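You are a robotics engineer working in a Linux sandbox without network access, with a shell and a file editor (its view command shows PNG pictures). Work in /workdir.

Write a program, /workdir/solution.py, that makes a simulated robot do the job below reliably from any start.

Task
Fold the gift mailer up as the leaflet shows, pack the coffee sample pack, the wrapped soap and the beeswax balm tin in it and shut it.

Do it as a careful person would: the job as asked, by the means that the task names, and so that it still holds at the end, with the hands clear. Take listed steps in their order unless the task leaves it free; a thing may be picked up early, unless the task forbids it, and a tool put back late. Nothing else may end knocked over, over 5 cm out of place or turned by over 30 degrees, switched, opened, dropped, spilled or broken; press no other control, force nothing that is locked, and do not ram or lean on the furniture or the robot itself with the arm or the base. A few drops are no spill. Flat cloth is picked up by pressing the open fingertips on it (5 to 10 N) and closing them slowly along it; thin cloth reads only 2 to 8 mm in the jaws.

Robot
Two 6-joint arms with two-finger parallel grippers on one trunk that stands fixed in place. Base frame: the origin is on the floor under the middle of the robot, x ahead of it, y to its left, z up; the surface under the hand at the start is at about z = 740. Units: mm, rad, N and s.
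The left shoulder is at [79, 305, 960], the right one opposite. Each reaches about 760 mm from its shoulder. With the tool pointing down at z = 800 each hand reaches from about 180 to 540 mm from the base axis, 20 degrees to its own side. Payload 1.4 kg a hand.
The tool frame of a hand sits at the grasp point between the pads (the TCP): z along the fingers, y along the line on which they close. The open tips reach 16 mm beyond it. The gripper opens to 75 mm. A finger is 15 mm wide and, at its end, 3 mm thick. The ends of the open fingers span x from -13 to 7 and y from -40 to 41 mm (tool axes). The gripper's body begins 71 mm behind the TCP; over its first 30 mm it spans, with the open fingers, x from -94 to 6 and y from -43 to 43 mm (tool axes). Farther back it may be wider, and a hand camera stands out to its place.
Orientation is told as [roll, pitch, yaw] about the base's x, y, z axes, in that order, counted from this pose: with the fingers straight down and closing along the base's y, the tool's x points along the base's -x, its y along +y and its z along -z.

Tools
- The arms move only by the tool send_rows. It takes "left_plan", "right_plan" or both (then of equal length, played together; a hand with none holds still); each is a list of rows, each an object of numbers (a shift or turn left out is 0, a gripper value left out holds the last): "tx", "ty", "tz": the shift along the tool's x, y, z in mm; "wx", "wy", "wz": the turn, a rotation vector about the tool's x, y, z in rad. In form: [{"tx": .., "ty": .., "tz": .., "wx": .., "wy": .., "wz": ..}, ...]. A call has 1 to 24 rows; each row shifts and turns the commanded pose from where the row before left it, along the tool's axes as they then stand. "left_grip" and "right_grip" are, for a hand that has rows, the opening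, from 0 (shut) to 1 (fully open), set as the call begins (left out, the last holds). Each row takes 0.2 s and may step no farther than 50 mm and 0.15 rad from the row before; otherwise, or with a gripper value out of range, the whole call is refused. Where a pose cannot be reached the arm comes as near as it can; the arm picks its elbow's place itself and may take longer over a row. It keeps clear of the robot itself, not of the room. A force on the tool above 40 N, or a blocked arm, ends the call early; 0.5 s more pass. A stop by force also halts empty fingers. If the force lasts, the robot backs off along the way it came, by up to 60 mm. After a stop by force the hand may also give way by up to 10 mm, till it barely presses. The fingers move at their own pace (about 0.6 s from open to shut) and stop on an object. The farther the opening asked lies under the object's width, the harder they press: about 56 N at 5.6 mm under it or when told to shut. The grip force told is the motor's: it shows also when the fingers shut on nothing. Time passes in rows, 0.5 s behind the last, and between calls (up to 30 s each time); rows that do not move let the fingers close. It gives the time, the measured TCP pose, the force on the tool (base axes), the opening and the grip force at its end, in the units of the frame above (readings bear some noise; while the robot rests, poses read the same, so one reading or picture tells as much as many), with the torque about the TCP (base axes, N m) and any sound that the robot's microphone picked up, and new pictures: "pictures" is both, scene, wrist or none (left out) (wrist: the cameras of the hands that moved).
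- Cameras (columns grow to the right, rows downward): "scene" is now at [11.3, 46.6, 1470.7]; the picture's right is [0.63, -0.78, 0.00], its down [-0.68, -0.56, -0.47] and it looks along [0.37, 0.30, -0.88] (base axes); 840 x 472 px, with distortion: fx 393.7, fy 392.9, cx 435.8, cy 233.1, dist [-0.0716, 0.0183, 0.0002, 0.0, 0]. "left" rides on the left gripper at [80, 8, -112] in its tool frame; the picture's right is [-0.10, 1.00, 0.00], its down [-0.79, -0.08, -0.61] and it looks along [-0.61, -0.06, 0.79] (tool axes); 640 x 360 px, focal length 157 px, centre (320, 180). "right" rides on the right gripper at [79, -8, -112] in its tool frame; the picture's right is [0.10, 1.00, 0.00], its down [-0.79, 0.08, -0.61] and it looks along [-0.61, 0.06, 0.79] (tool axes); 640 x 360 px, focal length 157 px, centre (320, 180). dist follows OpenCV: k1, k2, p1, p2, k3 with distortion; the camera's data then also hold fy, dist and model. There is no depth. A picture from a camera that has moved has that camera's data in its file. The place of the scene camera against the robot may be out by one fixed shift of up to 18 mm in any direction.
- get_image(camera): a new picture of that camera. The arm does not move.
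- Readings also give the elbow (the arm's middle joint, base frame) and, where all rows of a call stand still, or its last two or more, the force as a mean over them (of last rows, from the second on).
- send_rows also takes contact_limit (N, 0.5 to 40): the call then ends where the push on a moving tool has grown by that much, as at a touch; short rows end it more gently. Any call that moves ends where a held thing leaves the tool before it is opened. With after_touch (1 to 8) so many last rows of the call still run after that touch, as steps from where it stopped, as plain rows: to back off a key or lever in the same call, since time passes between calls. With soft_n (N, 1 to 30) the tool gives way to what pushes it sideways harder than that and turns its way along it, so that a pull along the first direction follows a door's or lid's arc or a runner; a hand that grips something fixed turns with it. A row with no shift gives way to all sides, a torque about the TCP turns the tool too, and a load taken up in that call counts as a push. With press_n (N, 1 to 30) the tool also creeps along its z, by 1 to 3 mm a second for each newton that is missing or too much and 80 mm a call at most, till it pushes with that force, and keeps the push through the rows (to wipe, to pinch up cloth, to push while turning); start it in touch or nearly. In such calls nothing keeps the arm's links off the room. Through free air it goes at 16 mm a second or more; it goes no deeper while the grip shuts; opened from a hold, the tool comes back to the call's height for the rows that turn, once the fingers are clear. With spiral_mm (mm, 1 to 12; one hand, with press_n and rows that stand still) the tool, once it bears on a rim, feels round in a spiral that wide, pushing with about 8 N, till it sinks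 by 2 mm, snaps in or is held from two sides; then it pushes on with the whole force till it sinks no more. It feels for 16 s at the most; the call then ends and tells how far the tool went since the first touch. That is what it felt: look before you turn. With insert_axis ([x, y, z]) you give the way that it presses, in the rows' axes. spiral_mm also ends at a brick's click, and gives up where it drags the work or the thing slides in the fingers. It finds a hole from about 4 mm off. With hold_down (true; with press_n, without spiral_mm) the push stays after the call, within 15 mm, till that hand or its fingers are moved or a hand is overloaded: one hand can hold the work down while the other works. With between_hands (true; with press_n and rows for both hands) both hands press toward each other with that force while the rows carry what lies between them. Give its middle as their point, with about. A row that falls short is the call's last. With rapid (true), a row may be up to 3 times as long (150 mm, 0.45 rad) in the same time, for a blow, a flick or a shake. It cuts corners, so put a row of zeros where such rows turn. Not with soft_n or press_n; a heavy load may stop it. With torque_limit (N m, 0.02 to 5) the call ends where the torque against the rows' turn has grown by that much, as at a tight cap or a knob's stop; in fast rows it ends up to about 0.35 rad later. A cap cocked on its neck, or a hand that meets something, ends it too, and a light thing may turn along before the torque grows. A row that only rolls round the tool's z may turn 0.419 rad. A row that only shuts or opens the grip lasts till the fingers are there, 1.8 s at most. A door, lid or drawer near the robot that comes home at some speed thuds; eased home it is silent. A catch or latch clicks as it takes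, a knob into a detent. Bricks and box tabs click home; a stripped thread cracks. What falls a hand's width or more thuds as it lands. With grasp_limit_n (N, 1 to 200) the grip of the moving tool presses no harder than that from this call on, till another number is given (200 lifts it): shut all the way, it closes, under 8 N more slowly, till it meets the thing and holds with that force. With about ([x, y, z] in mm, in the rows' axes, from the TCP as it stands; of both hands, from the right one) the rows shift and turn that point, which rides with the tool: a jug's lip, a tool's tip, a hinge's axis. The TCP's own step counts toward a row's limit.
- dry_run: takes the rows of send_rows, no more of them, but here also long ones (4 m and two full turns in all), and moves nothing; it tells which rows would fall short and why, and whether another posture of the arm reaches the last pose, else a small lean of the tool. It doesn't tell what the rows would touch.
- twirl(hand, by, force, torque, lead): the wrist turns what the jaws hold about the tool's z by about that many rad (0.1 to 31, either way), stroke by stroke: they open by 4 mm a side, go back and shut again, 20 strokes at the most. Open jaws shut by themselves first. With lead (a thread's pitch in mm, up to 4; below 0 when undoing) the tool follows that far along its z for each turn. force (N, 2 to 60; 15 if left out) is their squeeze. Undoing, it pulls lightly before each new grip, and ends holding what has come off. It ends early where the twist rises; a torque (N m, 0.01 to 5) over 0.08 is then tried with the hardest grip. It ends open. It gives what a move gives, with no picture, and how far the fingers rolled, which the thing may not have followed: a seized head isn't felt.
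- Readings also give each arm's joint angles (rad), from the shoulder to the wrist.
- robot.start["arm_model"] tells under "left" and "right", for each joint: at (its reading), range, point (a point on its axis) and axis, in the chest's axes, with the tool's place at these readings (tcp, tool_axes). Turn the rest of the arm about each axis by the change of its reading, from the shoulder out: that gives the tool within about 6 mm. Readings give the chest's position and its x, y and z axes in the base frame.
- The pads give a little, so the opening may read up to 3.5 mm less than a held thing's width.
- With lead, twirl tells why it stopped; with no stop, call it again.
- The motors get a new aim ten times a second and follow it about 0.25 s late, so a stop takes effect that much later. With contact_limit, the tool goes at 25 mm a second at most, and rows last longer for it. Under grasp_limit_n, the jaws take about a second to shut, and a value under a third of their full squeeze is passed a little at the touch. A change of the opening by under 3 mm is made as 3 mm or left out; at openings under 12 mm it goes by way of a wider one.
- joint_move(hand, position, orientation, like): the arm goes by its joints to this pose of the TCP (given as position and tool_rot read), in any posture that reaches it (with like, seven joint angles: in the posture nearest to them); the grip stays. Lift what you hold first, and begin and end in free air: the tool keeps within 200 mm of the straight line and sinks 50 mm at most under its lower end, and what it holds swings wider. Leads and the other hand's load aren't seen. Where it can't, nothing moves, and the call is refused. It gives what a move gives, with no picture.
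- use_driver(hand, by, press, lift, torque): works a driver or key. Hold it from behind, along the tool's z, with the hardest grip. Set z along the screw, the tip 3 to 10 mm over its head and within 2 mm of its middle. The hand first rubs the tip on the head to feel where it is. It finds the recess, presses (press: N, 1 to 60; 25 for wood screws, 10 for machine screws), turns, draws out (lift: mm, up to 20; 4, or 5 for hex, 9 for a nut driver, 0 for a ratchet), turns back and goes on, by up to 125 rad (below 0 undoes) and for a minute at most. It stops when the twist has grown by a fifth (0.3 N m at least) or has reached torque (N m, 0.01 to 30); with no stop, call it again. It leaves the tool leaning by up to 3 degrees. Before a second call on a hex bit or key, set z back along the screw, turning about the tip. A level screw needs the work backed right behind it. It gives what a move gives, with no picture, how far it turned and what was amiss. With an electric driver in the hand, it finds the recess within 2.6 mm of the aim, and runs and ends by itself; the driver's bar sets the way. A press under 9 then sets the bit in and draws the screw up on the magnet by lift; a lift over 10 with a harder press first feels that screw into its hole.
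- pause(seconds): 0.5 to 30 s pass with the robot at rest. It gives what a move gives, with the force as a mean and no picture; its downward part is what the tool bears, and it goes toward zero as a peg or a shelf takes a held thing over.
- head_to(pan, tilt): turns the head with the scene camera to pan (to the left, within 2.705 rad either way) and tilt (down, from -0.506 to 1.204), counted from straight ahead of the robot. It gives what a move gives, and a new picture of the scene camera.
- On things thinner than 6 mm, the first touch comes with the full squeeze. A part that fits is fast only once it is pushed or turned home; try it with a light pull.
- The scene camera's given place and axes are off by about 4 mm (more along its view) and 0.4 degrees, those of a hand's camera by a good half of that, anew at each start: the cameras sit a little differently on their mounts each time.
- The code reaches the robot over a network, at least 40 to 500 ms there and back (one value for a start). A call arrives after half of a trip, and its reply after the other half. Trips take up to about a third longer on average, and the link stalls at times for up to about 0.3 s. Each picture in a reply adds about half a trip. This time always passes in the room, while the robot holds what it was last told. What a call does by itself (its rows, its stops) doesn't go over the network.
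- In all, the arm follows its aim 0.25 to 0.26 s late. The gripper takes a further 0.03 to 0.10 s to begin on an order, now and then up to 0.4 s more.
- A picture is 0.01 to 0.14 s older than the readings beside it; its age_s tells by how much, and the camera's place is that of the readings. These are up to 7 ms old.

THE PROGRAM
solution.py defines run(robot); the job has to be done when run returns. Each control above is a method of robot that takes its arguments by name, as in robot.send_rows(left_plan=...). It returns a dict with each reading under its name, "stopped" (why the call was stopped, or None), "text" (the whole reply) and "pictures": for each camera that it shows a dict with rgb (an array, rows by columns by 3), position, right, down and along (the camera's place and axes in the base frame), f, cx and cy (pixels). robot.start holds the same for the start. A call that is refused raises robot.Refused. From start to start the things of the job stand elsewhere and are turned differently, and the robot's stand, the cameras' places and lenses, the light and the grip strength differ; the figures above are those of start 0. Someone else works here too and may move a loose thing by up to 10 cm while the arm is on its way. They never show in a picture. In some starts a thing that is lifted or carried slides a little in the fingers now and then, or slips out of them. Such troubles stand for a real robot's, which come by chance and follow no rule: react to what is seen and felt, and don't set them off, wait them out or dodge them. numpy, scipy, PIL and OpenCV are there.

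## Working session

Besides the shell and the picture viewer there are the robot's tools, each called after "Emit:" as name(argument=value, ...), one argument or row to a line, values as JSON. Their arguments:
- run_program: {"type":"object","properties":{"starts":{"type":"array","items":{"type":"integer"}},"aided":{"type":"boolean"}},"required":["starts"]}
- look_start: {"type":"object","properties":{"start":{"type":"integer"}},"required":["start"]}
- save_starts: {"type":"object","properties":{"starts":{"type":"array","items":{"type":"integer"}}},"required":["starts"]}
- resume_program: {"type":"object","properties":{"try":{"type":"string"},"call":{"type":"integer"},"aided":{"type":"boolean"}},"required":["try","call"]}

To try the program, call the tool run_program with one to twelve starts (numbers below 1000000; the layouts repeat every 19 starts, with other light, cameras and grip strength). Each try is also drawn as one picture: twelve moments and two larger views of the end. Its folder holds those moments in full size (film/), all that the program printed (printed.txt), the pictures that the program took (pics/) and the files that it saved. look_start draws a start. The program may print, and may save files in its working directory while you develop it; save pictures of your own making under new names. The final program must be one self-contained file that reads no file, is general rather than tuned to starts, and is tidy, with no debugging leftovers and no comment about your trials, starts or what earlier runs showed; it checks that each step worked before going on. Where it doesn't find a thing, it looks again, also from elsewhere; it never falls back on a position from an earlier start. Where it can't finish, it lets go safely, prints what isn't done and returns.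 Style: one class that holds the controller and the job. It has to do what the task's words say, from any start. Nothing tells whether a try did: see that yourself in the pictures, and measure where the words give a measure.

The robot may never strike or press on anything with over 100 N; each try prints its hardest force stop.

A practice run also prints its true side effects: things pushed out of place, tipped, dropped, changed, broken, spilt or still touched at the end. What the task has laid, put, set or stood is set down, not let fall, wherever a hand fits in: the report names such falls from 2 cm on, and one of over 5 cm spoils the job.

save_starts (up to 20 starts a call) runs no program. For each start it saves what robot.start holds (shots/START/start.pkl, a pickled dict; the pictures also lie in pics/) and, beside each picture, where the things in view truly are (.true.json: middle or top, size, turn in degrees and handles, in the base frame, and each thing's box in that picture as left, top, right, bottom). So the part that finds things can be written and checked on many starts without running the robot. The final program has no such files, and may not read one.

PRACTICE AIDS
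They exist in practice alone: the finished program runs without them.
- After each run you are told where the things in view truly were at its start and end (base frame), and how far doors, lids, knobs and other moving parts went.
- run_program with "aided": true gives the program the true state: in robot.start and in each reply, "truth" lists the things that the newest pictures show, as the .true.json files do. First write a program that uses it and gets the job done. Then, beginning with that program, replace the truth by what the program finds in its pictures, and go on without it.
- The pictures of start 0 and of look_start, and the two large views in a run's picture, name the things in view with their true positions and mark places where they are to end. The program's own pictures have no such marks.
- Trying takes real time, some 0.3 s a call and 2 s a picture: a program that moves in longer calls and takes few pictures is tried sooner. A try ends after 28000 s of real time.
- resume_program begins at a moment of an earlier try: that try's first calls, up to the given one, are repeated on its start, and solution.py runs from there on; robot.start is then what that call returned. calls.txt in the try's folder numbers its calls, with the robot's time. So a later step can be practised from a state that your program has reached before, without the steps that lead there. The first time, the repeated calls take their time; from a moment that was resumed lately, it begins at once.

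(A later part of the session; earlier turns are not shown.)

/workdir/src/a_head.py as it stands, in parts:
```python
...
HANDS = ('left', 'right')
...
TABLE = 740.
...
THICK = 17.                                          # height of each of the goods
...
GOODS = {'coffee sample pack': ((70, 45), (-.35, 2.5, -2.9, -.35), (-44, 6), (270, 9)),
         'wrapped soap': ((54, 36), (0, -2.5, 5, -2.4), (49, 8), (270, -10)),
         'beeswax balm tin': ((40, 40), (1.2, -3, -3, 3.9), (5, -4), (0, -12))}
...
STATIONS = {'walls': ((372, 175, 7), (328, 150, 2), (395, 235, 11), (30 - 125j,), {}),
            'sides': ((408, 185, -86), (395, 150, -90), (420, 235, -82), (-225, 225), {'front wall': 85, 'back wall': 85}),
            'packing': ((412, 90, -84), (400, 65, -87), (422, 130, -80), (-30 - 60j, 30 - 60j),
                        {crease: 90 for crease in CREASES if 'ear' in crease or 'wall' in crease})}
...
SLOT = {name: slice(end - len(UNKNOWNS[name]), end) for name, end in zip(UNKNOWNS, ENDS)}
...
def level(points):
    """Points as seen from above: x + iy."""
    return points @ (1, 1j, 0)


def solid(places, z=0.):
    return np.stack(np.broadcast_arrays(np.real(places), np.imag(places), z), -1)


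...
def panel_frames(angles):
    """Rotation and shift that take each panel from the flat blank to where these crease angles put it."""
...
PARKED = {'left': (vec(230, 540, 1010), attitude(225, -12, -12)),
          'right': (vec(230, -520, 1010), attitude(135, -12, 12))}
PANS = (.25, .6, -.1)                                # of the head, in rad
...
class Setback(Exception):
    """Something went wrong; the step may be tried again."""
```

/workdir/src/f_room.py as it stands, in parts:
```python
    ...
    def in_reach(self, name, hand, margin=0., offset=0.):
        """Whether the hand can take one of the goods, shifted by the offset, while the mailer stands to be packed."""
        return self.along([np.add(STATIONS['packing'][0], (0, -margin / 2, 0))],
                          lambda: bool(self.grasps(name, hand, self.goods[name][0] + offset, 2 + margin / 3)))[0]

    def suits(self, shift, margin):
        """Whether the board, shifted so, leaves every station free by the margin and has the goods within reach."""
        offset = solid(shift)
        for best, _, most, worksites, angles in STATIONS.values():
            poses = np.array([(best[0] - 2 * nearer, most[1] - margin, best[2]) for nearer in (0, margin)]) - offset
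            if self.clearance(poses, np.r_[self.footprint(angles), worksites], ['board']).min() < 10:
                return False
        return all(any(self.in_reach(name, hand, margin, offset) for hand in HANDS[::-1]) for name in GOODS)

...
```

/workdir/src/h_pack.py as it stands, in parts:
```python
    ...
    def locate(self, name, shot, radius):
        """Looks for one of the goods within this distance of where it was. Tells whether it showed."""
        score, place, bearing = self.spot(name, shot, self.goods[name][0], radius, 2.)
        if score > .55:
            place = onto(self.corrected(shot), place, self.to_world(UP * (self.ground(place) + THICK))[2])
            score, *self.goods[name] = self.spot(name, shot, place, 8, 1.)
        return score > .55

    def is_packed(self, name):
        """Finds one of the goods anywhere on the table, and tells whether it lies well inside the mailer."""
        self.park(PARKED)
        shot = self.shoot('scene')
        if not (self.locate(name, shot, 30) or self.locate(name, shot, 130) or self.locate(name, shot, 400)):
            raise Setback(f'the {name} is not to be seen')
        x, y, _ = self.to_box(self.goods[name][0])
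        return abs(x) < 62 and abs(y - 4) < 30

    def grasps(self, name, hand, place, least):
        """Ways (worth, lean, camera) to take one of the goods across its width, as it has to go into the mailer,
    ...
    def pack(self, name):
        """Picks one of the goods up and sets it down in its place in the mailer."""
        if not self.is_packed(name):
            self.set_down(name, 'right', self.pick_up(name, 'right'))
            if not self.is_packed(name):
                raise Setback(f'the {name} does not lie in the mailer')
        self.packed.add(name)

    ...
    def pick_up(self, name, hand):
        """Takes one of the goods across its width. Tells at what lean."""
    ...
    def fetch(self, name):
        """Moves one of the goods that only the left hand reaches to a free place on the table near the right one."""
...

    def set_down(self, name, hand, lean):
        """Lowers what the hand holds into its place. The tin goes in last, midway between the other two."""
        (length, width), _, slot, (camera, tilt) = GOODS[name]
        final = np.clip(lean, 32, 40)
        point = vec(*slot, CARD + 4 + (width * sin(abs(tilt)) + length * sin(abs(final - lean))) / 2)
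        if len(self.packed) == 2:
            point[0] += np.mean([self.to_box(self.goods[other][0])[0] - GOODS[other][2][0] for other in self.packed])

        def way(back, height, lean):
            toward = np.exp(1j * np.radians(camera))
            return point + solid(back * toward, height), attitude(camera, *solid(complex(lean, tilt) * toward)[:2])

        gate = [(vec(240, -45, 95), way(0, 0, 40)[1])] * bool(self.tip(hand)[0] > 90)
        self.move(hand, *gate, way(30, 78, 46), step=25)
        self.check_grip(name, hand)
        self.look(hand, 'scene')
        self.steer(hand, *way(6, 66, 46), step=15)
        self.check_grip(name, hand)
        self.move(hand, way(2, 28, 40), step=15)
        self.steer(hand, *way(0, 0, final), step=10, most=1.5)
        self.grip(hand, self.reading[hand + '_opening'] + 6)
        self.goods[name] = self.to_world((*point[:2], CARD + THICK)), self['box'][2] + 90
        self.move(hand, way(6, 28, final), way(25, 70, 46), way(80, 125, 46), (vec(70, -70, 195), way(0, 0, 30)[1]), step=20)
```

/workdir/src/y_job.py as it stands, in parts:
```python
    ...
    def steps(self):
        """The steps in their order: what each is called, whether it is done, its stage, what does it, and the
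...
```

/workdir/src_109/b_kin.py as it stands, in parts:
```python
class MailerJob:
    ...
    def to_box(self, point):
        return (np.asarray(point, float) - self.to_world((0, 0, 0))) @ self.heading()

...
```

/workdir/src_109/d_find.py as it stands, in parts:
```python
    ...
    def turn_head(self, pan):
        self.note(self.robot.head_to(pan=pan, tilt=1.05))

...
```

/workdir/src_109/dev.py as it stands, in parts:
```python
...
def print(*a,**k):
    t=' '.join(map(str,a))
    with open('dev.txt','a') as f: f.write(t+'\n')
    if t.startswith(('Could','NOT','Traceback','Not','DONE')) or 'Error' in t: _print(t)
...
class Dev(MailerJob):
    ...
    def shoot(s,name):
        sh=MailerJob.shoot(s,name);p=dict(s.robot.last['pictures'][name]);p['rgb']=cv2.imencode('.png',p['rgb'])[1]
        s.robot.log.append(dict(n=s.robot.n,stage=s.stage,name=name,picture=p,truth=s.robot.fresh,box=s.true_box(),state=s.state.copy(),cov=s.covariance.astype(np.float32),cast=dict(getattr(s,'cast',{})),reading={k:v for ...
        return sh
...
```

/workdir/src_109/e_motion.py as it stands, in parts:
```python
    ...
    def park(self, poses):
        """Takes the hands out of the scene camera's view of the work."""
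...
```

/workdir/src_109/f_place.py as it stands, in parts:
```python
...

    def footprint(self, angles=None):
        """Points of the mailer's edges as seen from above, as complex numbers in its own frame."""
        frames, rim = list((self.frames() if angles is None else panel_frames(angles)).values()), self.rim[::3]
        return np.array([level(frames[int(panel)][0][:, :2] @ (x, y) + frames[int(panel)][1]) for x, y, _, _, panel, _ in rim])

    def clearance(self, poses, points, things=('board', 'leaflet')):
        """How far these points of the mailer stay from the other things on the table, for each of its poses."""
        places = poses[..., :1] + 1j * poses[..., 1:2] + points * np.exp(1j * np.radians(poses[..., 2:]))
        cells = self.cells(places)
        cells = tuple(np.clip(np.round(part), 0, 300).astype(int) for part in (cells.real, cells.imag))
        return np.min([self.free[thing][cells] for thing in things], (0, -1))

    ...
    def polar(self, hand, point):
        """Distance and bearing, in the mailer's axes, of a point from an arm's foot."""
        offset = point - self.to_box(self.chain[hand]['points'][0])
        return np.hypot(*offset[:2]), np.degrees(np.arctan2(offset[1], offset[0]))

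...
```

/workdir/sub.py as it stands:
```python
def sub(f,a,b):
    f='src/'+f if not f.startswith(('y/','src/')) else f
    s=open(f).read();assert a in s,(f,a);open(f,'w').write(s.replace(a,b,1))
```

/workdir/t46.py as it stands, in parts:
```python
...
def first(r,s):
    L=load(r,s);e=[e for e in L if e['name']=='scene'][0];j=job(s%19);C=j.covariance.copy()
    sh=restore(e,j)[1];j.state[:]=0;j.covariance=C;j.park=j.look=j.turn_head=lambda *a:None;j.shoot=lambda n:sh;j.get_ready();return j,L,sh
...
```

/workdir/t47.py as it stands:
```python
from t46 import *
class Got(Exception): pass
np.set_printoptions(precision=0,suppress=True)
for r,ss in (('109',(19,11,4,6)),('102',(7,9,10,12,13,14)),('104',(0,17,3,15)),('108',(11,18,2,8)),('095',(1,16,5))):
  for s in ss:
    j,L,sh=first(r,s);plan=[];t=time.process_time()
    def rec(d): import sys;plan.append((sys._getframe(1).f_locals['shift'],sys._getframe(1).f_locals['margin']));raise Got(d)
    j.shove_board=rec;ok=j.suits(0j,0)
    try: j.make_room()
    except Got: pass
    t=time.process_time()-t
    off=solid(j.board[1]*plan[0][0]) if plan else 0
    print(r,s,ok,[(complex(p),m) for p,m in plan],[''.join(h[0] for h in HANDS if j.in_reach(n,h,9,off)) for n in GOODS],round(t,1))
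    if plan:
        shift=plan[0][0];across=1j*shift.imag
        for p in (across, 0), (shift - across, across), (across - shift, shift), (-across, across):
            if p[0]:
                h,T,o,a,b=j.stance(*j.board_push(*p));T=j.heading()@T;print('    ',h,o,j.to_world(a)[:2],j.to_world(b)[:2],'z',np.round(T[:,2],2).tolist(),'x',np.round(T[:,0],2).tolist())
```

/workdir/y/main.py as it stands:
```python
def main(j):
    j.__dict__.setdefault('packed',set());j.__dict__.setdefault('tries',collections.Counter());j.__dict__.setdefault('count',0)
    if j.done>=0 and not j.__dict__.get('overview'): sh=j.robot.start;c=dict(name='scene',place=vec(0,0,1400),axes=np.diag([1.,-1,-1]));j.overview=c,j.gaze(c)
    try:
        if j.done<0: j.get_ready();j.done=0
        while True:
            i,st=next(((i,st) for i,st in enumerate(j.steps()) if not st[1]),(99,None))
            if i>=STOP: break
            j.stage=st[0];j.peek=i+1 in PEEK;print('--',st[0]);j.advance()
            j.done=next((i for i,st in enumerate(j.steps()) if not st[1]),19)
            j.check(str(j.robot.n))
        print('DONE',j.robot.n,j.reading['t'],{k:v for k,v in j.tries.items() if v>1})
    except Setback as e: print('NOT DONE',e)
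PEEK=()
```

```bash
cd /workdir && cat > t48.py <<'E'
from t46 import *
np.set_printoptions(precision=0,suppress=True)
for r,ss in (('109',(19,11,4,6)),('102',(7,9,10,12,13,14)),('104',(17,3,15)),('108',(11,18,2,8)),('095',(1,16,5))):
  for s in ss:
    j,L,sh=first(r,s);o=[]
    for best, _, most, worksites, angles in STATIONS.values():
        p=np.array([(best[0],most[1],best[2])]);o.append((round(j.clearance(p,j.footprint(angles),['board']).min()),round(j.clearance(p,np.array(worksites),['board']).min())))
    print(s,o,[''.join(h[0] for h in HANDS if j.in_reach(n,h,0)) for n in GOODS],end=' | ')
E
python t48.py; cat src/g_fold.py
```

```text
19 [(-8, -28), (-53, -57), (-58, -8)] ['lr', 'lr', 'lr'] | 11 [(109, 125), (37, 40), (9, 145)] ['r', 'l', 'lr'] | 4 [(131, 129), (38, 55), (40, 96)] ['lr', 'lr', 'lr'] | 6 [(236, 216), (132, 112), (110, 201)] ['r', 'r', 'lr'] | 7 [(150, 131), (44, 37), (26, 140)] ['r', 'r', 'lr'] | 9 [(177, 205), (116, 117), (113, 157)] ['lr', 'lr', 'lr'] | 10 [(147, 131), (43, 28), (16, 122)] ['lr', 'lr', 'lr'] | 12 [(273, 286), (195, 183), (193, 250)] ['r', 'r', 'lr'] | 13 [(352, 340), (256, 236), (236, 316)] ['r', 'r', 'r'] | 14 [(189, 217), (128, 131), (125, 169)] ['lr', 'lr', 'lr'] | 17 [(206, 186), (100, 81), (76, 170)] ['lr', 'lr', 'lr'] | 3 [(193, 178), (90, 76), (63, 170)] ['r', 'lr', 'lr'] | 15 [(276, 254), (169, 150), (144, 238)] ['r', 'lr', 'lr'] | 11 [(106, 123), (37, 40), (9, 145)] ['r', 'l', 'lr'] | 18 [(36, 54), (-38, -4), (-40, 4)] ['lr', 'lr', 'lr'] | 2 [(185, 176), (88, 72), (77, 148)] ['lr', 'r', 'lr'] | 8 [(204, 192), (104, 89), (96, 166)] ['lr', 'lr', 'r'] | 1 [(166, 144), (60, 40), (33, 130)] ['lr', 'lr', 'lr'] | 16 [(288, 268), (185, 164), (160, 251)] ['r', 'lr', 'lr'] | 5 [(324, 312), (228, 208), (204, 292)] ['r', 'r',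 'lr'] | 
    # ---- Folding the tray

    def hold(self, hand, point, tool, force=(0, 0, -16)):
        """Presses a fingertip on the mailer to keep it in place."""
        self.move(hand, (point + (0, -70, 170), tool), (point + 90 * UP, tool), grip=0)
        self.look(hand)
        self.move(hand, (point + 18 * UP, tool))
        self.move(hand, (point + 2 * UP, tool), (point, tool, -4 * UP), (point, tool, force), step=8)

    def unhold(self, hand, point, tool):
        self.move(hand, (point, tool, -4 * UP), (point + 5 * UP, tool), (point + 90 * UP, tool),
                  (point + (0, -70, 170), tool), step=25)

    def prise(self, crease, x):
        """Lifts a flap off the table: one fingertip presses on its crease, the other grips its edge and rocks it up."""
        (_, y), (end, _) = PANELS[crease][1:3]
        width = max(end * (v - y) for _, v in PANELS[crease][3])
        edge, outward, pad = vec(x, y + end * width, 0), end * Y, end * (width + 8) / 2

        def tool(lean):
            return attitude(180, 0, -end * lean)

        self.move('left', (edge + 8 * outward + 90 * UP, tool(-8)), pad=pad, grip=width + 8, grasp_limit_n=200)
        self.look('left')
        self.steer('left', edge + 8 * outward + 8 * UP, tool(-8), pad=pad, step=25)
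        self.move('left', (edge + 8 * outward, tool(-8)), (edge + 8 * outward, tool(-8), -6 * UP), pad=pad, step=8)
        edge[2] = self.tip('left', pad)[2]
        self.steer('left', edge - 2 * outward, tool(-8), -2 * outward - 4 * UP, pad=pad, step=6, within=2.5, most=2, tries=2)
        point = self.tip('left', pad) - 1.5 * pad * tool(-3)[:, 1]
        self.move('left', (point, tool(-3), -5 * UP), (point, tool(-3), -15 * UP), pad=-pad / 2, step=8)
        self.grip('left', width - 6, 18)
        self.wait(.6)
        if self.reading['left_grip_force'] < 5:
            raise Setback(f'the edge of the {crease} is not in the fingers')
        pad = -end * self.reading['left_opening'] / 2
        point = vec(*self.tip('left', pad)[:2], CARD)
        self.expect(crease, 21, 8)
        self.move('left', *[(point, tool(lean), -18 * UP) for lean in np.linspace(0, 48, 15)], pad=pad)
        self.wait(4)
        self.move('left', (point + UP, tool(48)), pad=pad, grip=72, grasp_limit_n=200)
        self.move('left', (point + 30 * UP, tool(48)), (point + 90 * UP, tool(0)), pad=pad)
        self.look('left', shift=5)

    def raise_walls(self):
        """The right hand folds the front wall over and keeps it down while the left hand does so with the back wall."""
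        def way(end, angle, radius, lean, push=0., height=0.):
            slant = np.interp(angle, (40, 70, 110, 134, 140), (40, 70, 92, 112, 130))     # the wall trails the fingertip's arc
            return arc(28, end, angle, radius) + height * UP, attitude(180, 0, end * lean), push * vec(0, -end * sin(slant), cos(slant))

        def front(*values):
            return [way(-1, *value) for value in values]

        def back(*values):
            return [way(1, *value) for value in values]

        holder = vec(-15, 10, CARD), attitude(180, -5, 35)
        self.hold('left', *holder)
        self.move('right', *front((3, 75, 45, 0, 70)), grip=0)
        self.look('right')
        self.steer('right', *way(-1, 3, 75, 45), step=25, within=2)
        self.steer('right', *way(-1, 6, 41, 48), step=15, within=3, most=1.5, tries=2)
        point, tool, _ = way(-1, 141, 44, 60)
        if self.follow('right', functools.partial(way, -1),
                       [(6, 41, 48, .7), (30, 39, 56, 2.5), (60, 40, 68, 3.3), (100, 41, 74, 4), (118, 42, 74, 4.5),
                        (134, 46, 66, 5)]):
            self.move('right', *[(point, tool, (0, *force)) for force in ((5, -4.5), (4.5, -7), (3.5, -9.5))], step=10)
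        if self.tip('right')[1] < -40 or self.tip('right')[2] < 6:
            raise Setback('the front wall does not fold over')
        self.expect('front wall', 140, 4)
        self.unhold('left', *holder)
        for ear in ('left front ear', 'right front ear'):
            self.expect(ear, -8, 5)
        self.move('left', *back((1, 218, 42, 0, 70)), grip=0)
        self.look('left', shift=4)
        self.steer('left', *way(1, 1, 218, 45), step=25, within=2)
        self.move('left', *back((1.5, 189, 45), (10, 185, 45), (30, 178, 45, .5), (50, 172, 45, .7), (70, 166, 45, 1)),
                  step=25)
        self.wait(2)
        self.move('left', *back((50, 172, 45, .5), (30, 178, 50), (3, 170, 60)), step=25)
        self.move('left', *back((4, 100, 60), (7, 42, 60, .5)), step=20)
        self.move('left', *back((25, 42, 60, 1.5), (40, 42, 60, 2.5)), step=15)
        if not self.follow('left', functools.partial(way, 1),
                           [(40, 42, 60, 2.5), (60, 42, 64, 3), (100, 42, 64, 4), (132, 42, 48, 5)]):
            raise Setback('the back wall does not fold over')
        self.move('left', *back((140, 42, 42, 8)), step=15)
        self.wait(8)
        self.move('left', *back((125, 42, 45, 3), (100, 42, 45, 1), (70, 42, 45), (55, 60, 45), (45, 120, 45)), step=25)
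        self.move('right', *front((135, 42, 56, 4), (110, 43, 50, 1.5), (65, 43, 45), (65, 110, 45)), step=25)
        for crease, angle in (('front wall', 82), ('back wall', 78), ('left front ear', 0), ('right front ear', 0)):
            self.expect(crease, angle, 5)
        for crease in ('lid', 'tuck flap'):
            self.doubt(crease, 3)

    def fold_ears(self, side):
        """Sweeps the two ears of a side inwards, low down, so that their walls keep their set."""
        hand, other = hands(side)
        holder = vec(-30 * side, -3, CARD), facing(-side, 12, 27)

        def way(angle, gap, outward, forward, push=0., radius=33., height=0.):
            point, inward = self.on_panel(ear, side * (85 + radius), end * 65, gap, {wall: self[wall], ear: angle})
            return vec(*point[:2], max(point[2], 14) + height), facing(side, outward, forward), push * inward

        def sweep(leans):
            self.doubt(wall, 3)
            self.look(hand)
            self.steer(hand, *way(0, 29 - 5 * end, *leans[0], 0, 26), step=25, within=3, tries=2)
            self.look(hand)
            self.expect(ear, 88, 8)
            knots = (0, 20, 0, 25), (3, 10, .3, 25), (30, 7, .9, 27), (90, 4, 1.1, 32), (120, 4, 1.2, 33), (151, 5, 1.2, 33)
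            self.follow(hand, way, [(*knot[:2], *lean, *knot[2:]) for knot, lean in zip(knots, leans)], boost=1.5)
            self.wait(5)
            self.move(hand, way(120, 5, *leans[4], .8), way(90, 6, *leans[3]), way(60, 14, *leans[2]), step=25)

        self.hold(other, *holder)
        end, wall, ear = -1, 'front wall', f'{hand} front ear'
        if self[ear] < SET:
            self.move(hand, way(0, 60, 30, 7, height=170), way(0, 30, 48, 7, height=80), grip=0)
            sweep(((48, 8), (48, 8), (48, 12), (42, 15), (42, 14), (44, 12)))
            self.move(hand, way(40, 12, 45, 15, 0, 60), step=25)
        else:
            self.move(hand, way(0, 0, 30, 7, 0, 90, 170), way(0, 0, 48, 7, 0, 85, 60), grip=0)
        end, wall, ear = 1, 'back wall', f'{hand} back ear'
        if self[ear] < SET:
            self.move(hand, way(0, -10, 48, 8, 0, 75, 5), way(0, 26, 48, 5, 0, 70), step=30)
            sweep(((48, 5), (48, 5), (48, 12), (42, 30), (40, 34), (40, 36)))
        self.move(hand, way(40, 14, 45, 20, 0, 60), way(40, 14, 45, 20, 0, 80, 80), way(40, 14, 30, 20, 0, 130, 165), step=25)
        self.unhold(other, *holder)

    def lid_grip(self, side, angle, tilt=None, back=0.):
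        """Where the hand that is free pinches the lid, standing at that angle, while this side is worked on."""
        height, lean = (110, 55) if side > 0 else (92, 64)
        tool = turned(X, (tilt or angle) - 90) @ attitude(0, -side * lean)
        return arc(-60 * side, 1, angle, height) - back * tool[:, 2], tool

    def take_lid(self, side):
        """Pinches the lid, stands it upright and presses the mailer down by it. Tells the pose that holds it so."""
        hand = hands(side)[1]
        self.move(hand, self.lid_grip(side, 80, 97, 110), grip=60, grasp_limit_n=200)
        self.look(hand)
        angle = self['back wall'] + self['lid'] / 2
        self.move(hand, self.lid_grip(side, angle, 97, 100), self.lid_grip(side, angle + 3, 92, 50), step=30)
        self.steer(hand, *self.lid_grip(side, angle + 5, 90), step=20)
        self.move(hand, self.lid_grip(side, 90), grip=0, step=8)
        self.wait(.5)
        if not 1 < self.reading[hand + '_opening'] < 6:
            raise Setback('the lid is not in the fingers')
        self.expect('back wall', 89, 3)
        self.expect('lid', 3, 3)
        holder = *self.lid_grip(side, 92), -6 * UP
        self.steer(hand, *holder, step=8, within=3)
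        return holder

    def drop_lid(self, side):
        hand = hands(side)[1]
        self.move(hand, self.lid_grip(side, 92))
        self.grip(hand, 60)
        self.move(hand, self.lid_grip(side, 90, 96, 100))
        self.expect('back wall', 85, 6)
        self.doubt('lid', 4)

    def square_front_wall(self, side):
        """Pushes the front wall upright, or its ears would stand too high for a side wall to close over them."""
        hand, tool = hands(side)[0], facing(side, 20, 20)

        def way(angle, gap, push=0., height=0.):
            return arc(30 * side, -1, angle, 38) + (0, -gap, height), tool, push * Y

        start = self['front wall']
        self.move(hand, way(start, 45, 0, 140), way(start, 20, 0, 45), grip=0)
        self.look(hand, shift=5)
        self.steer(hand, *way(start, 16), step=20, within=3)
        self.steer(hand, *way(95, 7, 1.8), step=8, most=1, tries=2)
        self.wait(5)
        self.move(hand, way(start, 14), way(start, 25, 0, 70), step=20)
        self.expect('front wall', 85, 4)

    def roll_side(self, side):
        """Rolls a side flap over the ears and locks it, going on from how it stands, while the other hand holds the lid."""
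        hand, clicks = hands(side)[0], self.clicks
        wall, curl = self[f'{hand} outer wall'], self[f'{hand} wall top'] + self[f'{hand} inner wall']

        def way(wall, curl, radius, outward, forward, push, pull=0.):
            outer, top, inner, normal = (vec(side * cos(a), 0, sin(a))
                                         for a in (wall, wall + .7 * curl, wall + curl, wall + curl + 90))
            return (vec(side * 88.2, -16, CARD / 2) + 53.2 * outer + 6.7 * top + radius * inner - 2 * normal,
                    facing(side, outward, forward), push * normal + pull * inner)

        holder = self.take_lid(side)
        if self['front wall'] < 84:
            self.square_front_wall(side)
        if curl < 70:
            self.get_under(side, holder)
            self.move(hand, way(20, 10, 36, 45, 15, .7), way(50, 16, 38, 42, 18, 1), way(75, 20, 38, 35, 28, 1.2),
                      way(90, 30, 36, 32, 34, 1.8), pad=3 * side, step=15)
            self.move(hand, way(90, 55, 35, 28, 38, 2.5), pad=28 * side, grip=50, step=10)
            self.move(hand, way(90, 75, 35, 26, 40, 2.8), way(90, 92, 35, 22, 40, 2.8, .5), pad=28 * side, step=10)
        elif wall < 82 or curl < 160:
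            point, tool, _ = way(wall - 6, 80, 30, 22 + .7 * (90 - wall), 30, 0)
            self.move(hand, (point + (side * 50, -40, 100), tool), (point + (side * 20, -10, 40), tool), pad=28 * side, grip=50)
            self.look(hand, shift=5)
            self.steer(hand, point, tool, pad=28 * side, step=15, within=3)
            self.move(hand, way((wall + 90) / 2, 85, 33, 22 + .35 * (90 - wall), 36, .3, 1), way(90, 92, 35, 22, 40, 1.5, 1.5),
                      pad=28 * side, step=10)
        else:
            self.move(hand, (vec(side * 130, -80, 180), facing(side, 10, 30)), (vec(side * 90, -35, 85), facing(side, 0, 38)),
                      grip=26)
            self.look(hand, shift=5)
            self.steer(hand, vec(side * 85.5, -16, 62), facing(side, 0, 38), step=15)
        if wall < 82 or curl < 160:
            for opening, x, y, z, outward, push in ((46, 94, -4, 38, 10, 2.5), (39, 92, 2, 28, 3, 2), (28, 91, 6, 22, 0, 1.2)):
                self.steer(hand, vec(side * x, y, z), facing(side, outward, 38), vec(-side, 0, -push),
                           pad=-side * opening / 2, grip=opening, step=8, within=4, most=2, tries=2)
        self.lock(side, clicks)
        self.drop_lid(side)

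    def get_under(self, side, holder):
        """Lifts the mailer by its lid, slips a finger under a side flap and sets the mailer down again."""
        (hand, other), (spot, grasp, load) = hands(side), holder

        def way(x, z, outward):
            return vec(side * x, 0, z), facing(side, outward, 15)

        self.move(hand, way(235, 170, 30), way(232, 70, 40), pad=3 * side, grip=0, grasp_limit_n=200)
        self.look(hand, shift=5)
        self.steer(hand, *way(222, 8, 50), pad=3 * side, step=25)
        self.steer(other, spot + 32 * UP, grasp, step=10, within=3)
        self.move(hand, way(186, 8, 50), way(186, 25, 48), pad=3 * side, step=15)
        self.move(other, (spot, grasp), (spot, grasp, load / 2), holder, step=10)
        self.expect(f'{hand} outer wall', 11, 6)
        self.look(hand, shift=4)

    def lock(self, side, clicks):
        """Forks the double wall lightly and strokes it down till its tab clicks home."""
        hand = hands(side)[0]
        point, tool = vec(side * 85.5, 8, 24), facing(side, 0, 38)
        for opening in (9.2, 8.9, 8.6, 9.):
            self.steer(hand, point, tool, -.7 * UP, step=8, within=3)
            self.grip(hand, opening)
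            self.move(hand, (point - 10 * UP, tool, (0, 3, -14)), step=8)
            self.wait(1.5)
            self.move(hand, (self.tip(hand), tool), step=12)
            if self.clicks > clicks:
                self.locked.add(hand)
                for crease, angle in LOCKED.items():
                    self.expect(f'{hand} {crease}', angle, 2)
                break
            if self.reading[hand + '_grip_force'] < 1.5 and abs(self.tip(hand)[0]) > 91:
                break
            self.grip(hand, 14)
        self.grip(hand, 24)
        self.move(hand, (self.tip(hand) - 110 * tool[:, 2], tool), (vec(side * 150, -60, 200), facing(side, 10, 30)), step=25)
        self.doubt('front wall', 4)
```

```bash
cd /workdir && python - <<'E'
from sub import sub
sub('src/f_place.py','''    def footprint(self, angles=None):
        """Points of the mailer's edges as seen from above, as complex numbers in its own frame."""
        frames, rim = list((self.frames() if angles is None else panel_frames(angles)).values()), self.rim[::3]
        return np.array([level(frames[int(panel)][0][:, :2] @ (x, y) + frames[int(panel)][1]) for x, y, _, _, panel, _ in rim])
''','''    def footprint(self, angles=None, below=np.inf):
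        """Points of the mailer's edges up to this height, as seen from above: complex numbers in its own frame."""
        frames, rim = list((self.frames() if angles is None else panel_frames(angles)).values()), self.rim[::3]
        points = np.array([frames[int(panel)][0][:, :2] @ (x, y) + frames[int(panel)][1] for x, y, _, _, panel, _ in rim])
        return level(points[points[:, 2] < below])
''')
sub('src/f_room.py','np.r_[self.footprint(angles), worksites]','np.r_[self.footprint(angles, 40), worksites]')
sub('src/h_pack.py',"self.set_down(name, 'right', self.pick_up(name, 'right'))","self.set_down(name, self.pick_up(name, 'right'))")
sub('src/h_pack.py','''    def set_down(self, name, hand, lean):
        """Lowers what the hand holds into its place. The tin goes in last, midway between the other two."""
        (length, width), _, slot, (camera, tilt) = GOODS[name]
        final = np.clip(lean, 32, 40)
''','''    def set_down(self, name, lean):
        """Lowers what the right hand holds into its place. The tin goes in last, midway between the other two."""
        (length, width), _, slot, (camera, tilt) = GOODS[name]
        hand, final = 'right', np.clip(lean, 32, 40)
''')
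E
python t47.py | grep -v "True \[\] \['l\?r', 'l\?r', 'l\?r'\]"
cat > t49.py <<'E'
from t46 import *
class Got(Exception): pass
np.set_printoptions(precision=0,suppress=True)
for r,s in (('109',11),('108',11)):
    j,L,sh=first(r,s);print([w for w,d,*_ in j.steps() if not d][:3])
    j.state[SLOT['box']]=STATIONS['walls'][0]
    def ip(n):
        import sys;f=sys._getframe(1).f_locals;print(f['place'],len(f['places']),max(j.grasps(n,'left',j.goods[n][0],2)))
        j.goods[n]=solid(f['place'],TABLE+THICK), j.polar('left', f['way'](f['place'], 0, 0)[0])[1] + j['box'][2]
        j.state[SLOT['box']]=STATIONS['packing'][0];print(j.goods[n],sorted(j.grasps(n,'right',j.goods[n][0],2))[::-1][:3]);raise Got()
    j.is_packed=ip
    try: j.fetch('wrapped soap')
    except Got: pass
E
python t49.py
```

```text
109 19 False [((-140+100j), 15)] ['lr', 'lr', 'lr'] 15.8
     left 72 [502.  15.] [388.  -9.] z [0.4, 0.08, -0.91] x [-0.9, -0.18, -0.41]
     left 72 [296. 130.] [328. -24.] z [0.04, -0.2, -0.98] x [-0.19, 0.96, -0.21]
     right 72 [ 385. -309.] [ 354. -155.] z [-0.04, 0.2, -0.98] x [-0.19, 0.96, 0.21]
     left 0 [250. -37.] [364. -13.] z [0.0, 0.0, -1.0] x [-0.2, 0.98, 0.0]
109 11 True [] ['r', 'l', 'lr'] 0.3
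104 0 False [((-180+120j), 30)] ['lr', 'r', 'lr'] 5.3
     left 72 [525.  30.] [391.   1.] z [0.4, 0.09, -0.91] x [-0.89, -0.19, -0.41]
     left 72 [298. 138.] [340. -54.] z [0.04, -0.2, -0.98] x [-0.21, 0.96, -0.21]
     right 72 [ 401. -339.] [ 360. -146.] z [-0.04, 0.2, -0.98] x [-0.21, 0.96, 0.21]
     left 0 [253. -29.] [387.  -0.] z [0.0, 0.0, -1.0] x [-0.21, 0.98, 0.0]
108 11 True [] ['r', 'l', 'lr'] 0.3
108 18 False [((-120-60j), 30)] ['lr', 'lr', 'lr'] 1.2
     right 0 [257. -20.] [325. -56.] z [0.0, 0.0, -1.0] x [-0.46, -0.89, 0.0]
     left 72 [451.  52.] [388. -70.] z [-0.1, -0.18, -0.98] x [-0.45, -0.87, 0.21]
     right 72 [ 254. -328.] [ 317. -206.] z [0.1, 0.18, -0.98] x [-0.45, -0.87, -0.21]
     right 72 [ 450. -121.] [382. -86.] z [0.0, 0.0, -1.0] x [-0.89, 0.46, 0.0]
['make room', 'bring the wrapped soap within reach', 'prise up the front wall']
(320-180j) 66 (10.0, 36, np.float64(119.0))
(array([ 320., -180.,  757.]), np.float64(-61.55707137563665)) [(np.float64(5.008786706049186), 36, np.float64(202.44292862436333)), (np.float64(2.2519671086005104), 36, np.float64(22.442928624363347)), (np.float64(-0.811061589115873), 28, np.float64(202.44292862436333))]
['make room', 'bring the wrapped soap within reach', 'prise up the front wall']
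(320-180j) 66 (10.0, 36, np.float64(119.0))
(array([ 320., -180.,  757.]), np.float64(-61.55707137563665)) [(np.float64(5.008786706049186), 36, np.float64(202.44292862436333)), (np.float64(2.2519671086005104), 36, np.float64(22.442928624363347)), (np.float64(-0.811061589115873), 28, np.float64(202.44292862436333))]
```

```bash
cd /workdir && python - <<'E'
from sub import sub
sub('src/h_pack.py','''    def is_packed(self, name):
        """Finds one of the goods anywhere on the table, and tells whether it lies well inside the mailer."""
        self.park(PARKED)
        shot = self.shoot('scene')
        if not (self.locate(name, shot, 30) or self.locate(name, shot, 130) or self.locate(name, shot, 400)):
            raise Setback(f'the {name} is not to be seen')
        x, y, _ = self.to_box(self.goods[name][0])
''','''    def find(self, name):
        """Finds one of the goods anywhere on the table, from another angle if need be."""
        self.park(PARKED)
        for pan in None, *PANS[::-1]:
            if pan is not None:
                self.turn_head(pan)
            shot = self.shoot('scene')
            if any(self.locate(name, shot, radius) for radius in (30, 130, 400)):
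                return
        raise Setback(f'the {name} is not to be seen')

    def is_packed(self, name):
        """Whether one of the goods is seen to lie well inside the mailer."""
        self.find(name)
        x, y, _ = self.to_box(self.goods[name][0])
''')
sub('src/h_pack.py','''        self.is_packed(name)
        lean = self.pick_up(name, 'left')''','''        self.find(name)
        lean = self.pick_up(name, 'left')''')
sub('src/h_pack.py','''step=20)
        self.is_packed(name)
''','''step=20)
        self.find(name)
''')
E
cat y/base.py y/main.py > y/run.py; python mk.py y/run.py 99
```

```text
(no output)
```

Emit:
run_program(
  starts=[11,19,37],
  aided=true,
)

```text
start 11: the program ran to its end; ended at 878 s after 544 calls; force stops 0; side effects: none; picture: runs/110_start11/film.png
truly, at the start (base frame, mm): gift mailer middle [392.0, 343.0, 741.0], turned -86.0 degrees; coffee sample pack middle [495.0, -70.0, 756.0], turned 128.0 degrees; gift mailer inside top [396.0, 343.0, 743.0], turned -86.0 degrees; wrapped soap middle [563.0, -17.0, 756.0], turned 128.0 degrees; beeswax balm tin middle [621.0, 28.0, 756.0], turned 128.0 degrees; gift mailer right front ear middle [325.0, 232.0, 741.0], turned to -0.0 degrees (shut 90.0, open 0.0); gift mailer front wall middle [317.0, 338.0, 741.0], turned to 0.0 degrees (shut 90.0, open 0.0); gift mailer right outer wall middle [399.0, 228.0, 741.0], turned to -0.0 degrees (shut 90.0, open 0.0); gift mailer right wall top middle [401.0, 198.0, 741.0], turned to -0.0 degrees (shut 90.0, open 0.0); gift mailer right inner wall middle [403.0, 169.0, 741.0], turned to 0.0 degrees (shut 90.0, open 0.0); gift mailer left front ear middle [311.0, 444.0, 741.0], turned to -0.0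 degrees (shut 90.0, open 0.0); gift mailer right back ear middle [472.0, 242.0, 741.0], turned to 0.0 degrees (shut 90.0, open 0.0); gift mailer back wall middle [467.0, 347.0, 741.0], turned to -0.0 degrees (shut 90.0, open 0.0); gift mailer left outer wall middle [385.0, 457.0, 741.0], turned to -0.0 degrees (shut 90.0, open 0.0); gift mailer left wall top middle [383.0, 487.0, 741.0], turned to -0.0 degrees (shut 90.0, open 0.0); gift mailer left back ear middle [459.0, 453.0, 741.0], turned to 0.0 degrees (shut 90.0, open 0.0)
truly, at the end (base frame, mm): gift mailer middle [415.0, 126.0, 741.0], turned -87.0 degrees; coffee sample pack middle [416.0, 165.0, 751.0], turned 105.0 degrees; gift mailer inside top [419.0, 126.0, 743.0], turned -87.0 degrees; wrapped soap middle [434.0, 75.0, 751.0], turned 5.0 degrees; beeswax balm tin middle [621.0, 28.0, 756.0], turned 128.0 degrees; gift mailer right lid wing middle [468.0, 32.0, 842.0], turned to -0.7 degrees (shut 90.0, open 0.0); gift mailer right wall top middle [419.0, 40.0, 795.0], turned to 82.3 degrees (shut 90.0, open 0.0); gift mailer tuck flap middle [451.0, 128.0, 910.0], turned to 24.8 degrees (shut 90.0, open 0.0); gift mailer right outer wall middle [420.0, 37.0, 768.0], turned to 89.5 degrees (shut 90.0, open 0.0); gift mailer right inner wall middle [419.0, 44.0, 770.0], turned to 96.8 degrees (shut 90.0, open 0.0); gift mailer lid middle [462.0, 128.0, 842.0], turned to 1.3 degrees (shut 90.0, open 0.0); gift mailer left lid wing middle [457.0, 224.0, 842.0], turned to -0.1 degrees (shut 90.0, open 0.0); gift mailer front wall middle [366.0, 123.0, 768.0], turned to 89.7 degrees (shut 90.0, open 0.0); gift mailer left wall top middle [410.0, 211.0, 795.0], turned to 82.3 degrees (shut 90.0, open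 0.0); goods board middle [554.0, -24.0, 744.0], turned 128.0 degrees; gift mailer back wall middle [463.0, 128.0, 768.0], turned to 90.0 degrees (shut 90.0, open 0.0)
truly, parts that move: gift mailer right front ear turns from 90 (shut) to 0 (open) degrees: -0 at the start, -17.1 to 150.5 on the way, 89.4 at the end; gift mailer front wall turns from 90 (shut) to 0 (open) degrees: 0 at the start, 0 to 144.1 on the way, 89.7 at the end; gift mailer right outer wall turns from 90 (shut) to 0 (open) degrees: -0 at the start, -0 to 90.5 on the way, 89.5 at the end; gift mailer right wall top turns from 90 (shut) to 0 (open) degrees: -0 at the start, -0 to 98.9 on the way, 82.3 at the end; gift mailer right inner wall turns from 90 (shut) to 0 (open) degrees: 0 at the start, 0 to 108.5 on the way, 96.8 at the end; gift mailer left front ear turns from 90 (shut) to 0 (open) degrees: -0 at the start, -17.1 to 151.2 on the way, 89.4 at the end; gift mailer right back ear turns from 90 (shut) to 0 (open) degrees: 0 at the start, -2.5 to 141.3 on the way, 89.4 at the end; gift mailer back wall turns from 90 (shut) to 0 (open) degrees: -0 at the start, -0 to 136.3 on the way, 90 at the end
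Could not pack the wrapped soap this time: the wrapped soap has been moved.
Could not pack the beeswax balm tin this time: the beeswax balm tin is no longer where it was.
Could not pack the beeswax balm tin this time: the beeswax balm tin is no longer where it was.
Could not pack the beeswax balm tin this time: the beeswax balm tin is no longer where it was.
Could not pack the beeswax balm tin this time: the beeswax balm tin is no longer where it was.
Could not pack the beeswax balm tin this time: the beeswax balm tin is no longer where it was.
Could not pack the beeswax balm tin this time: the beeswax balm tin is no longer where it was.
NOT DONE six tries to pack the beeswax balm tin have failed

start 19: the program ran to its end; ended at 1754 s after 876 calls; force stops 0; side effects: parcel board was pushed out of place; picture: runs/110_start19/film.png
truly, at the start (base frame, mm): gift mailer middle [357.0, 313.0, 741.0], turned 51.0 degrees; coffee sample pack middle [448.0, -82.0, 756.0], turned -168.0 degrees; gift mailer inside top [354.0, 316.0, 743.0], turned 51.0 degrees; wrapped soap middle [430.0, 3.0, 756.0], turned -168.0 degrees; beeswax balm tin middle [414.0, 74.0, 756.0], turned -168.0 degrees; gift mailer front wall middle [415.0, 265.0, 741.0], turned to 0.0 degrees (shut 90.0, open 0.0); gift mailer back wall middle [299.0, 361.0, 741.0], turned to -0.0 degrees (shut 90.0, open 0.0); gift mailer left outer wall middle [284.0, 224.0, 741.0], turned to -0.0 degrees (shut 90.0, open 0.0); gift mailer left front ear middle [347.0, 184.0, 741.0], turned to -0.0 degrees (shut 90.0, open 0.0); gift mailer left back ear middle [233.0, 278.0, 741.0], turned to 0.0 degrees (shut 90.0, open 0.0); gift mailer right outer wall middle [430.0,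 402.0, 741.0], turned to -0.0 degrees (shut 90.0, open 0.0); gift mailer left wall top middle [265.0, 201.0, 741.0], turned to -0.0 degrees (shut 90.0, open 0.0); gift mailer right front ear middle [482.0, 348.0, 741.0], turned to -0.0 degrees (shut 90.0, open 0.0); gift mailer right back ear middle [367.0, 442.0, 741.0], turned to 0.0 degrees (shut 90.0, open 0.0); gift mailer lid middle [242.0, 408.0, 741.0], turned to -0.0 degrees (shut 90.0, open 0.0); gift mailer right wall top middle [449.0, 425.0, 741.0], turned to -0.0 degrees (shut 90.0, open 0.0)
truly, at the end (base frame, mm): gift mailer left wall top middle [390.0, 354.0, 795.0], turned to 87.0 degrees (shut 90.0, open 0.0); gift mailer left lid wing middle [392.0, 344.0, 774.0], turned to 93.5 degrees (shut 90.0, open 0.0); gift mailer left outer wall middle [389.0, 357.0, 768.0], turned to 89.5 degrees (shut 90.0, open 0.0); gift mailer left inner wall middle [390.0, 350.0, 769.0], turned to 92.2 degrees (shut 90.0, open 0.0); goods board middle [307.0, -29.0, 744.0], turned -168.0 degrees; gift mailer lid middle [399.0, 269.0, 793.0], turned to 90.7 degrees (shut 90.0, open 0.0); gift mailer tuck flap middle [353.0, 264.0, 769.0], turned to 88.9 degrees (shut 90.0, open 0.0); gift mailer front wall middle [350.0, 264.0, 768.0], turned to 89.3 degrees (shut 90.0, open 0.0); gift mailer right wall top middle [408.0, 184.0, 795.0], turned to 85.7 degrees (shut 90.0, open 0.0); gift mailer right lid wing middle [408.0, 192.0, 774.0], turned to 89.5 degrees (shut 90.0, open 0.0); gift mailer right outer wall middle [408.0, 181.0, 768.0], turned to 89.5 degrees (shut 90.0, open 0.0); gift mailer right inner wall middle [408.0, 188.0, 769.0], turned to 93.5 degrees (shut 90.0, open 0.0); yellow t-shirt middle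 [537.0, -285.0, 773.0], its own corners (two of the hem, then the upper outer ends) [[540.0, -351.0, 741.0], [542.0, -295.0, 741.0], [635.0, -257.0, 741.0], [459.0, -343.0, 746.0]], the middle of its top edge [543.0, -203.0, 742.0], 20% lying open; checked napkin middle [527.0, 771.0, 765.0], its own corners [[496.0, 774.0, 741.0], [556.0, 698.0, 745.0], [602.0, 774.0, 779.0], [438.0, 803.0, 742.0]], 20% lying open; mailer leaflet middle [707.0, 165.0, 873.0], turned -82.0 degrees
truly, parts that move: gift mailer front wall turns from 90 (shut) to 0 (open) degrees: 0 at the start, 0 to 144.3 on the way, 89.3 at the end; gift mailer back wall turns from 90 (shut) to 0 (open) degrees: -0 at the start, -0.1 to 136.8 on the way, 91.3 at the end; gift mailer left outer wall turns from 90 (shut) to 0 (open) degrees: -0 at the start, -0 to 90.5 on the way, 89.5 at the end; gift mailer left front ear turns from 90 (shut) to 0 (open) degrees: -0 at the start, -17.5 to 155.6 on the way, 89.4 at the end; gift mailer left back ear turns from 90 (shut) to 0 (open) degrees: 0 at the start, -3.1 to 143 on the way, 89.4 at the end; gift mailer right outer wall turns from 90 (shut) to 0 (open) degrees: -0 at the start, -0 to 90.5 on the way, 89.5 at the end; gift mailer left wall top turns from 90 (shut) to 0 (open) degrees: -0 at the start, -0.1 to 99 on the way, 87 at the end; gift mailer right front ear turns from 90 (shut) to 0 (open) degrees: -0 at the start, -17.5 to 151 on the way, 89.4 at the end
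Could not put the board back this time: no hand gets behind what is to be pushed.
Could not put the board back this time: no hand gets behind what is to be pushed.
Could not put the board back this time: no hand gets behind what is to be pushed.
NOT DONE six tries to put the board back have failed

start 37: the program ran to its end; ended at 1207 s after 798 calls; force stops 0; side effects: none; picture: runs/110_start37/film.png
truly, at the start (base frame, mm): gift mailer middle [274.0, 232.0, 741.0], turned -5.0 degrees; coffee sample pack middle [279.0, -133.0, 756.0], turned 152.0 degrees; gift mailer inside top [275.0, 236.0, 743.0], turned -5.0 degrees; wrapped soap middle [319.0, -56.0, 756.0], turned 152.0 degrees; beeswax balm tin middle [353.0, 9.0, 756.0], turned 152.0 degrees; gift mailer back wall middle [280.0, 307.0, 741.0], turned to -0.0 degrees (shut 90.0, open 0.0); gift mailer right back ear middle [386.0, 297.0, 741.0], turned to 0.0 degrees (shut 90.0, open 0.0); gift mailer lid middle [286.0, 381.0, 741.0], turned to -0.0 degrees (shut 90.0, open 0.0); gift mailer right outer wall middle [389.0, 222.0, 741.0], turned to -0.0 degrees (shut 90.0, open 0.0); gift mailer front wall middle [268.0, 157.0, 741.0], turned to 0.0 degrees (shut 90.0, open 0.0); gift mailer left back ear middle [175.0, 314.0, 741.0], turned to 0.0 degrees (shut 90.0, open 0.0); gift mailer left outer wall middle [160.0, 241.0, 741.0], turned to -0.0 degrees (shut 90.0, open 0.0); gift mailer right lid wing middle [382.0, 373.0, 741.0], turned to 0.0 degrees (shut 90.0, open 0.0); goods board middle [314.0, -66.0, 744.0], turned 152.0 degrees; gift mailer right wall top middle [419.0, 220.0, 741.0], turned to -0.0 degrees (shut 90.0, open 0.0); gift mailer right front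 ear middle [374.0, 149.0, 741.0], turned to -0.0 degrees (shut 90.0, open 0.0)
truly, at the end (base frame, mm): gift mailer left wall top middle [403.0, 293.0, 794.0], turned to 95.0 degrees (shut 90.0, open 0.0); goods board middle [320.0, -69.0, 744.0], turned 155.0 degrees; gift mailer left outer wall middle [403.0, 296.0, 768.0], turned to 89.5 degrees (shut 90.0, open 0.0); gift mailer left lid wing middle [405.0, 284.0, 774.0], turned to 91.7 degrees (shut 90.0, open 0.0); gift mailer left inner wall middle [404.0, 289.0, 768.0], turned to 84.2 degrees (shut 90.0, open 0.0); gift mailer right wall top middle [415.0, 123.0, 795.0], turned to 82.3 degrees (shut 90.0, open 0.0); gift mailer right outer wall middle [416.0, 119.0, 768.0], turned to 89.5 degrees (shut 90.0, open 0.0); gift mailer right lid wing middle [416.0, 131.0, 774.0], turned to 88.9 degrees (shut 90.0, open 0.0); gift mailer right inner wall middle [415.0, 127.0, 770.0], turned to 96.9 degrees (shut 90.0, open 0.0); gift mailer lid middle [410.0, 208.0, 793.0], turned to 91.1 degrees (shut 90.0, open 0.0); gift mailer front wall middle [360.0, 204.0, 768.0], turned to 89.3 degrees (shut 90.0, open 0.0); yellow t-shirt middle [487.0, -335.0, 773.0], its own corners (two of the hem, then the upper outer ends) [[490.0, -401.0, 741.0], [492.0, -345.0, 741.0], [585.0, -307.0, 741.0], [409.0, -392.0, 746.0]], the middle of its top edge [493.0, -253.0, 742.0], 20% lying open; checked napkin middle [477.0, 722.0, 765.0], its own corners [[446.0, 725.0, 741.0], [505.0, 649.0, 745.0], [552.0, 725.0, 779.0], [387.0, 754.0, 742.0]], 20% lying open; mailer leaflet middle [676.0, 227.0, 873.0], turned -111.0 degrees
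truly, parts that move: gift mailer back wall turns from 90 (shut) to 0 (open) degrees: -0 at the start, -0 to 136.5 on the way, 91.3 at the end; gift mailer right back ear turns from 90 (shut) to 0 (open) degrees: 0 at the start, -2.7 to 139.6 on the way, 89.4 at the end; gift mailer lid turns from 90 (shut) to 0 (open) degrees: -0 at the start, -2.2 to 91.5 on the way, 91.1 at the end; gift mailer right outer wall turns from 90 (shut) to 0 (open) degrees: -0 at the start, -0 to 90.5 on the way, 89.5 at the end; gift mailer front wall turns from 90 (shut) to 0 (open) degrees: 0 at the start, 0 to 144 on the way, 89.3 at the end; gift mailer left back ear turns from 90 (shut) to 0 (open) degrees: 0 at the start, -2.7 to 146.1 on the way, 89.4 at the end; gift mailer left outer wall turns from 90 (shut) to 0 (open) degrees: -0 at the start, -0 to 90.5 on the way, 89.5 at the end; gift mailer right lid wing turns from 90 (shut) to 0 (open) degrees: 0 at the start, -1.4 to 160.3 on the way, 88.9 at the end
DONE 798 1206.4 {'make room': 3, 'put the board back': 3}
```

```bash
cd /workdir; grep -v "^== check" runs/110_start11/dev.txt | sed -n '1,14p' | cut -c1-150; grep -A9 "pack the beeswax" runs/110_start11/dev.txt | head -22 | cut -c1-150; echo; grep "^shove\|^Could" runs/110_start19/dev.txt;  grep "^shove" runs/110_start37/dev.txt; cat sh.py
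```

```text
-- make room
 survey 5 0.99 box [392. 343. -86.] err [-7.3  6.5 -0.3]  
-- bring the wrapped soap within reach
 look 8 l r 1.00 box [392. 343. -86.] err [-7.2  2.4 -0.7] 
 survey 14 0.97 box [357. 225. -41.] err [-6.9  2.8  0.1]  
 look 17 l r 1.00 box [358. 225. -40.] err [-6.9  1.  -0.9] 
 survey 23 0.96 box [364. 171.  -1.] err [-5.9  1.5 -0.6]  
 look 26 l r 1.00 box [364. 171.  -2.] err [-5.9  0.4 -0.3] 
 survey 32 0.96 box [376. 175.   5.] err [-6.3  0.3 -0.9]  
locate wrapped soap scene True [ 172. -206.   25.] 125
locate wrapped soap left True [ 183. -218.   25.] 119
locate wrapped soap scene True [ -81. -340.   17.] 110
 survey 66 0.95 box [376. 175.   5.] err [-6.2  0.4 -0.9]  
-- prise up the front wall
-- pack the beeswax balm tin
locate beeswax balm tin scene False [ 97. 195.  24.] 87
locate beeswax balm tin scene True [108. 107.  25.] 87
locate beeswax balm tin right False [108. 107.  25.] 87
Could not pack the beeswax balm tin this time: the beeswax balm tin is no longer where it was.
 survey 489 0.98 box [415. 126. -87.] err [-6.2 -2.4 -0.4] fw=90 tf=25 low=90 lwt=82(89) row=90 rwt=82 riw=97 
== checkpoint 489 489 box [415. 126. -87.] err [-6.2 -2.4 -0.4] fw=90 tf=25 low=90 lwt=82(89) row=90 rwt=82 riw=97
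-- pack the beeswax balm tin
locate beeswax balm tin scene True [108. 107.  25.] 87
locate beeswax balm tin right False [108. 107.  25.] 87
Could not pack the beeswax balm tin this time: the beeswax balm tin is no longer where it was.
 survey 500 0.98 box [415. 126. -87.] err [-6.2 -2.1 -0.3] fw=90 bw=90 tf=25 lwt=82(89) row=90 rwt=82 riw=97 
== checkpoint 500 500 box [415. 126. -87.] err [-6.2 -2.1 -0.3] fw=90 bw=90 tf=25 lwt=82(89) row=90 rwt=82 riw=97
-- pack the beeswax balm tin
locate beeswax balm tin scene True [107. 106.  25.] 87
locate beeswax balm tin right False [107. 106.  25.] 87
Could not pack the beeswax balm tin this time: the beeswax balm tin is no longer where it was.
 survey 511 0.99 box [415. 126. -87.] err [-6.3 -2.  -0.3] fw=90 bw=90 tf=25 lwt=82(89) row=90 rwt=82 riw=97 
== checkpoint 511 511 box [415. 126. -87.] err [-6.3 -2.  -0.3] fw=90 bw=90 tf=25 lwt=82(89) row=90 rwt=82 riw=97
-- pack the beeswax balm tin
locate beeswax balm tin scene True [107. 107.  25.] 87
locate beeswax balm tin right False [107. 107.  25.] 87

shove 5 [-98.-20.j 479.+10.j] (425-1j) 101 0j
shove 44 [-20. -4.j 375.-13.j] (321-24j) 101 (-104-23j)
shove 70 [ 32.-157.j 273. +97.j] (298-31j) 101 (-127-30j)
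shove 762 [-11.+109.j 417.  +2.j  12.  +0.j] (336-182j) 101 (-92-178j)
shove 795 [ -4. +45.j 409.+126.j  12.  +0.j] (336-182j) 101 (-92-178j)
shove 816 [-31.+153.j 362.-309.j] (336-182j) 101 (-92-178j)
shove 860 [123.+25.j 251.-40.j] (305-29j) 101 (-123-25j)
Could not put the board back this time: no hand gets behind what is to be pushed.
shove 866 [123.+25.j 251.-40.j] (305-29j) 101 (-123-25j)
Could not put the board back this time: no hand gets behind what is to be pushed.
shove 872 [123.+25.j 251.-40.j] (305-29j) 101 (-123-25j)
Could not put the board back this time: no hand gets behind what is to be pushed.
shove 5 [ 54.-26.j 261.-42.j] (310-66j) 64 0j
shove 34 [-41.-91.j 414.+29.j] (361-89j) 66 (51-23j)
shove 701 [ -9.+105.j 415.  +7.j  12.  +0.j] (317-181j) 66 (7-118j)
shove 733 [ 43. +95.j 264.-299.j] (317-181j) 66 (7-118j)
shove 771 [-52. +23.j 413.-108.j] (363-85j) 66 (53-22j)
"""sh.py RUN START n[:cam]... -> v/a.png with overlays"""
from tk import *
import sys
L=load(sys.argv[1],sys.argv[2]);ims=[];j=job(17)
for n in sys.argv[3:]:
    e=[e for e in L if e['n']==int(n)][0];j,s=restore(e,j);j.doubt('box',(3,3,2));j.fit([s]);ims.append(cv2.resize(draw(j,s),(640,360)))
    print(n,e['name'],[f"{h[0]} {j.tip(h).round()}" for h in HANDS])
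mont(ims,'v/a.png',2)
```

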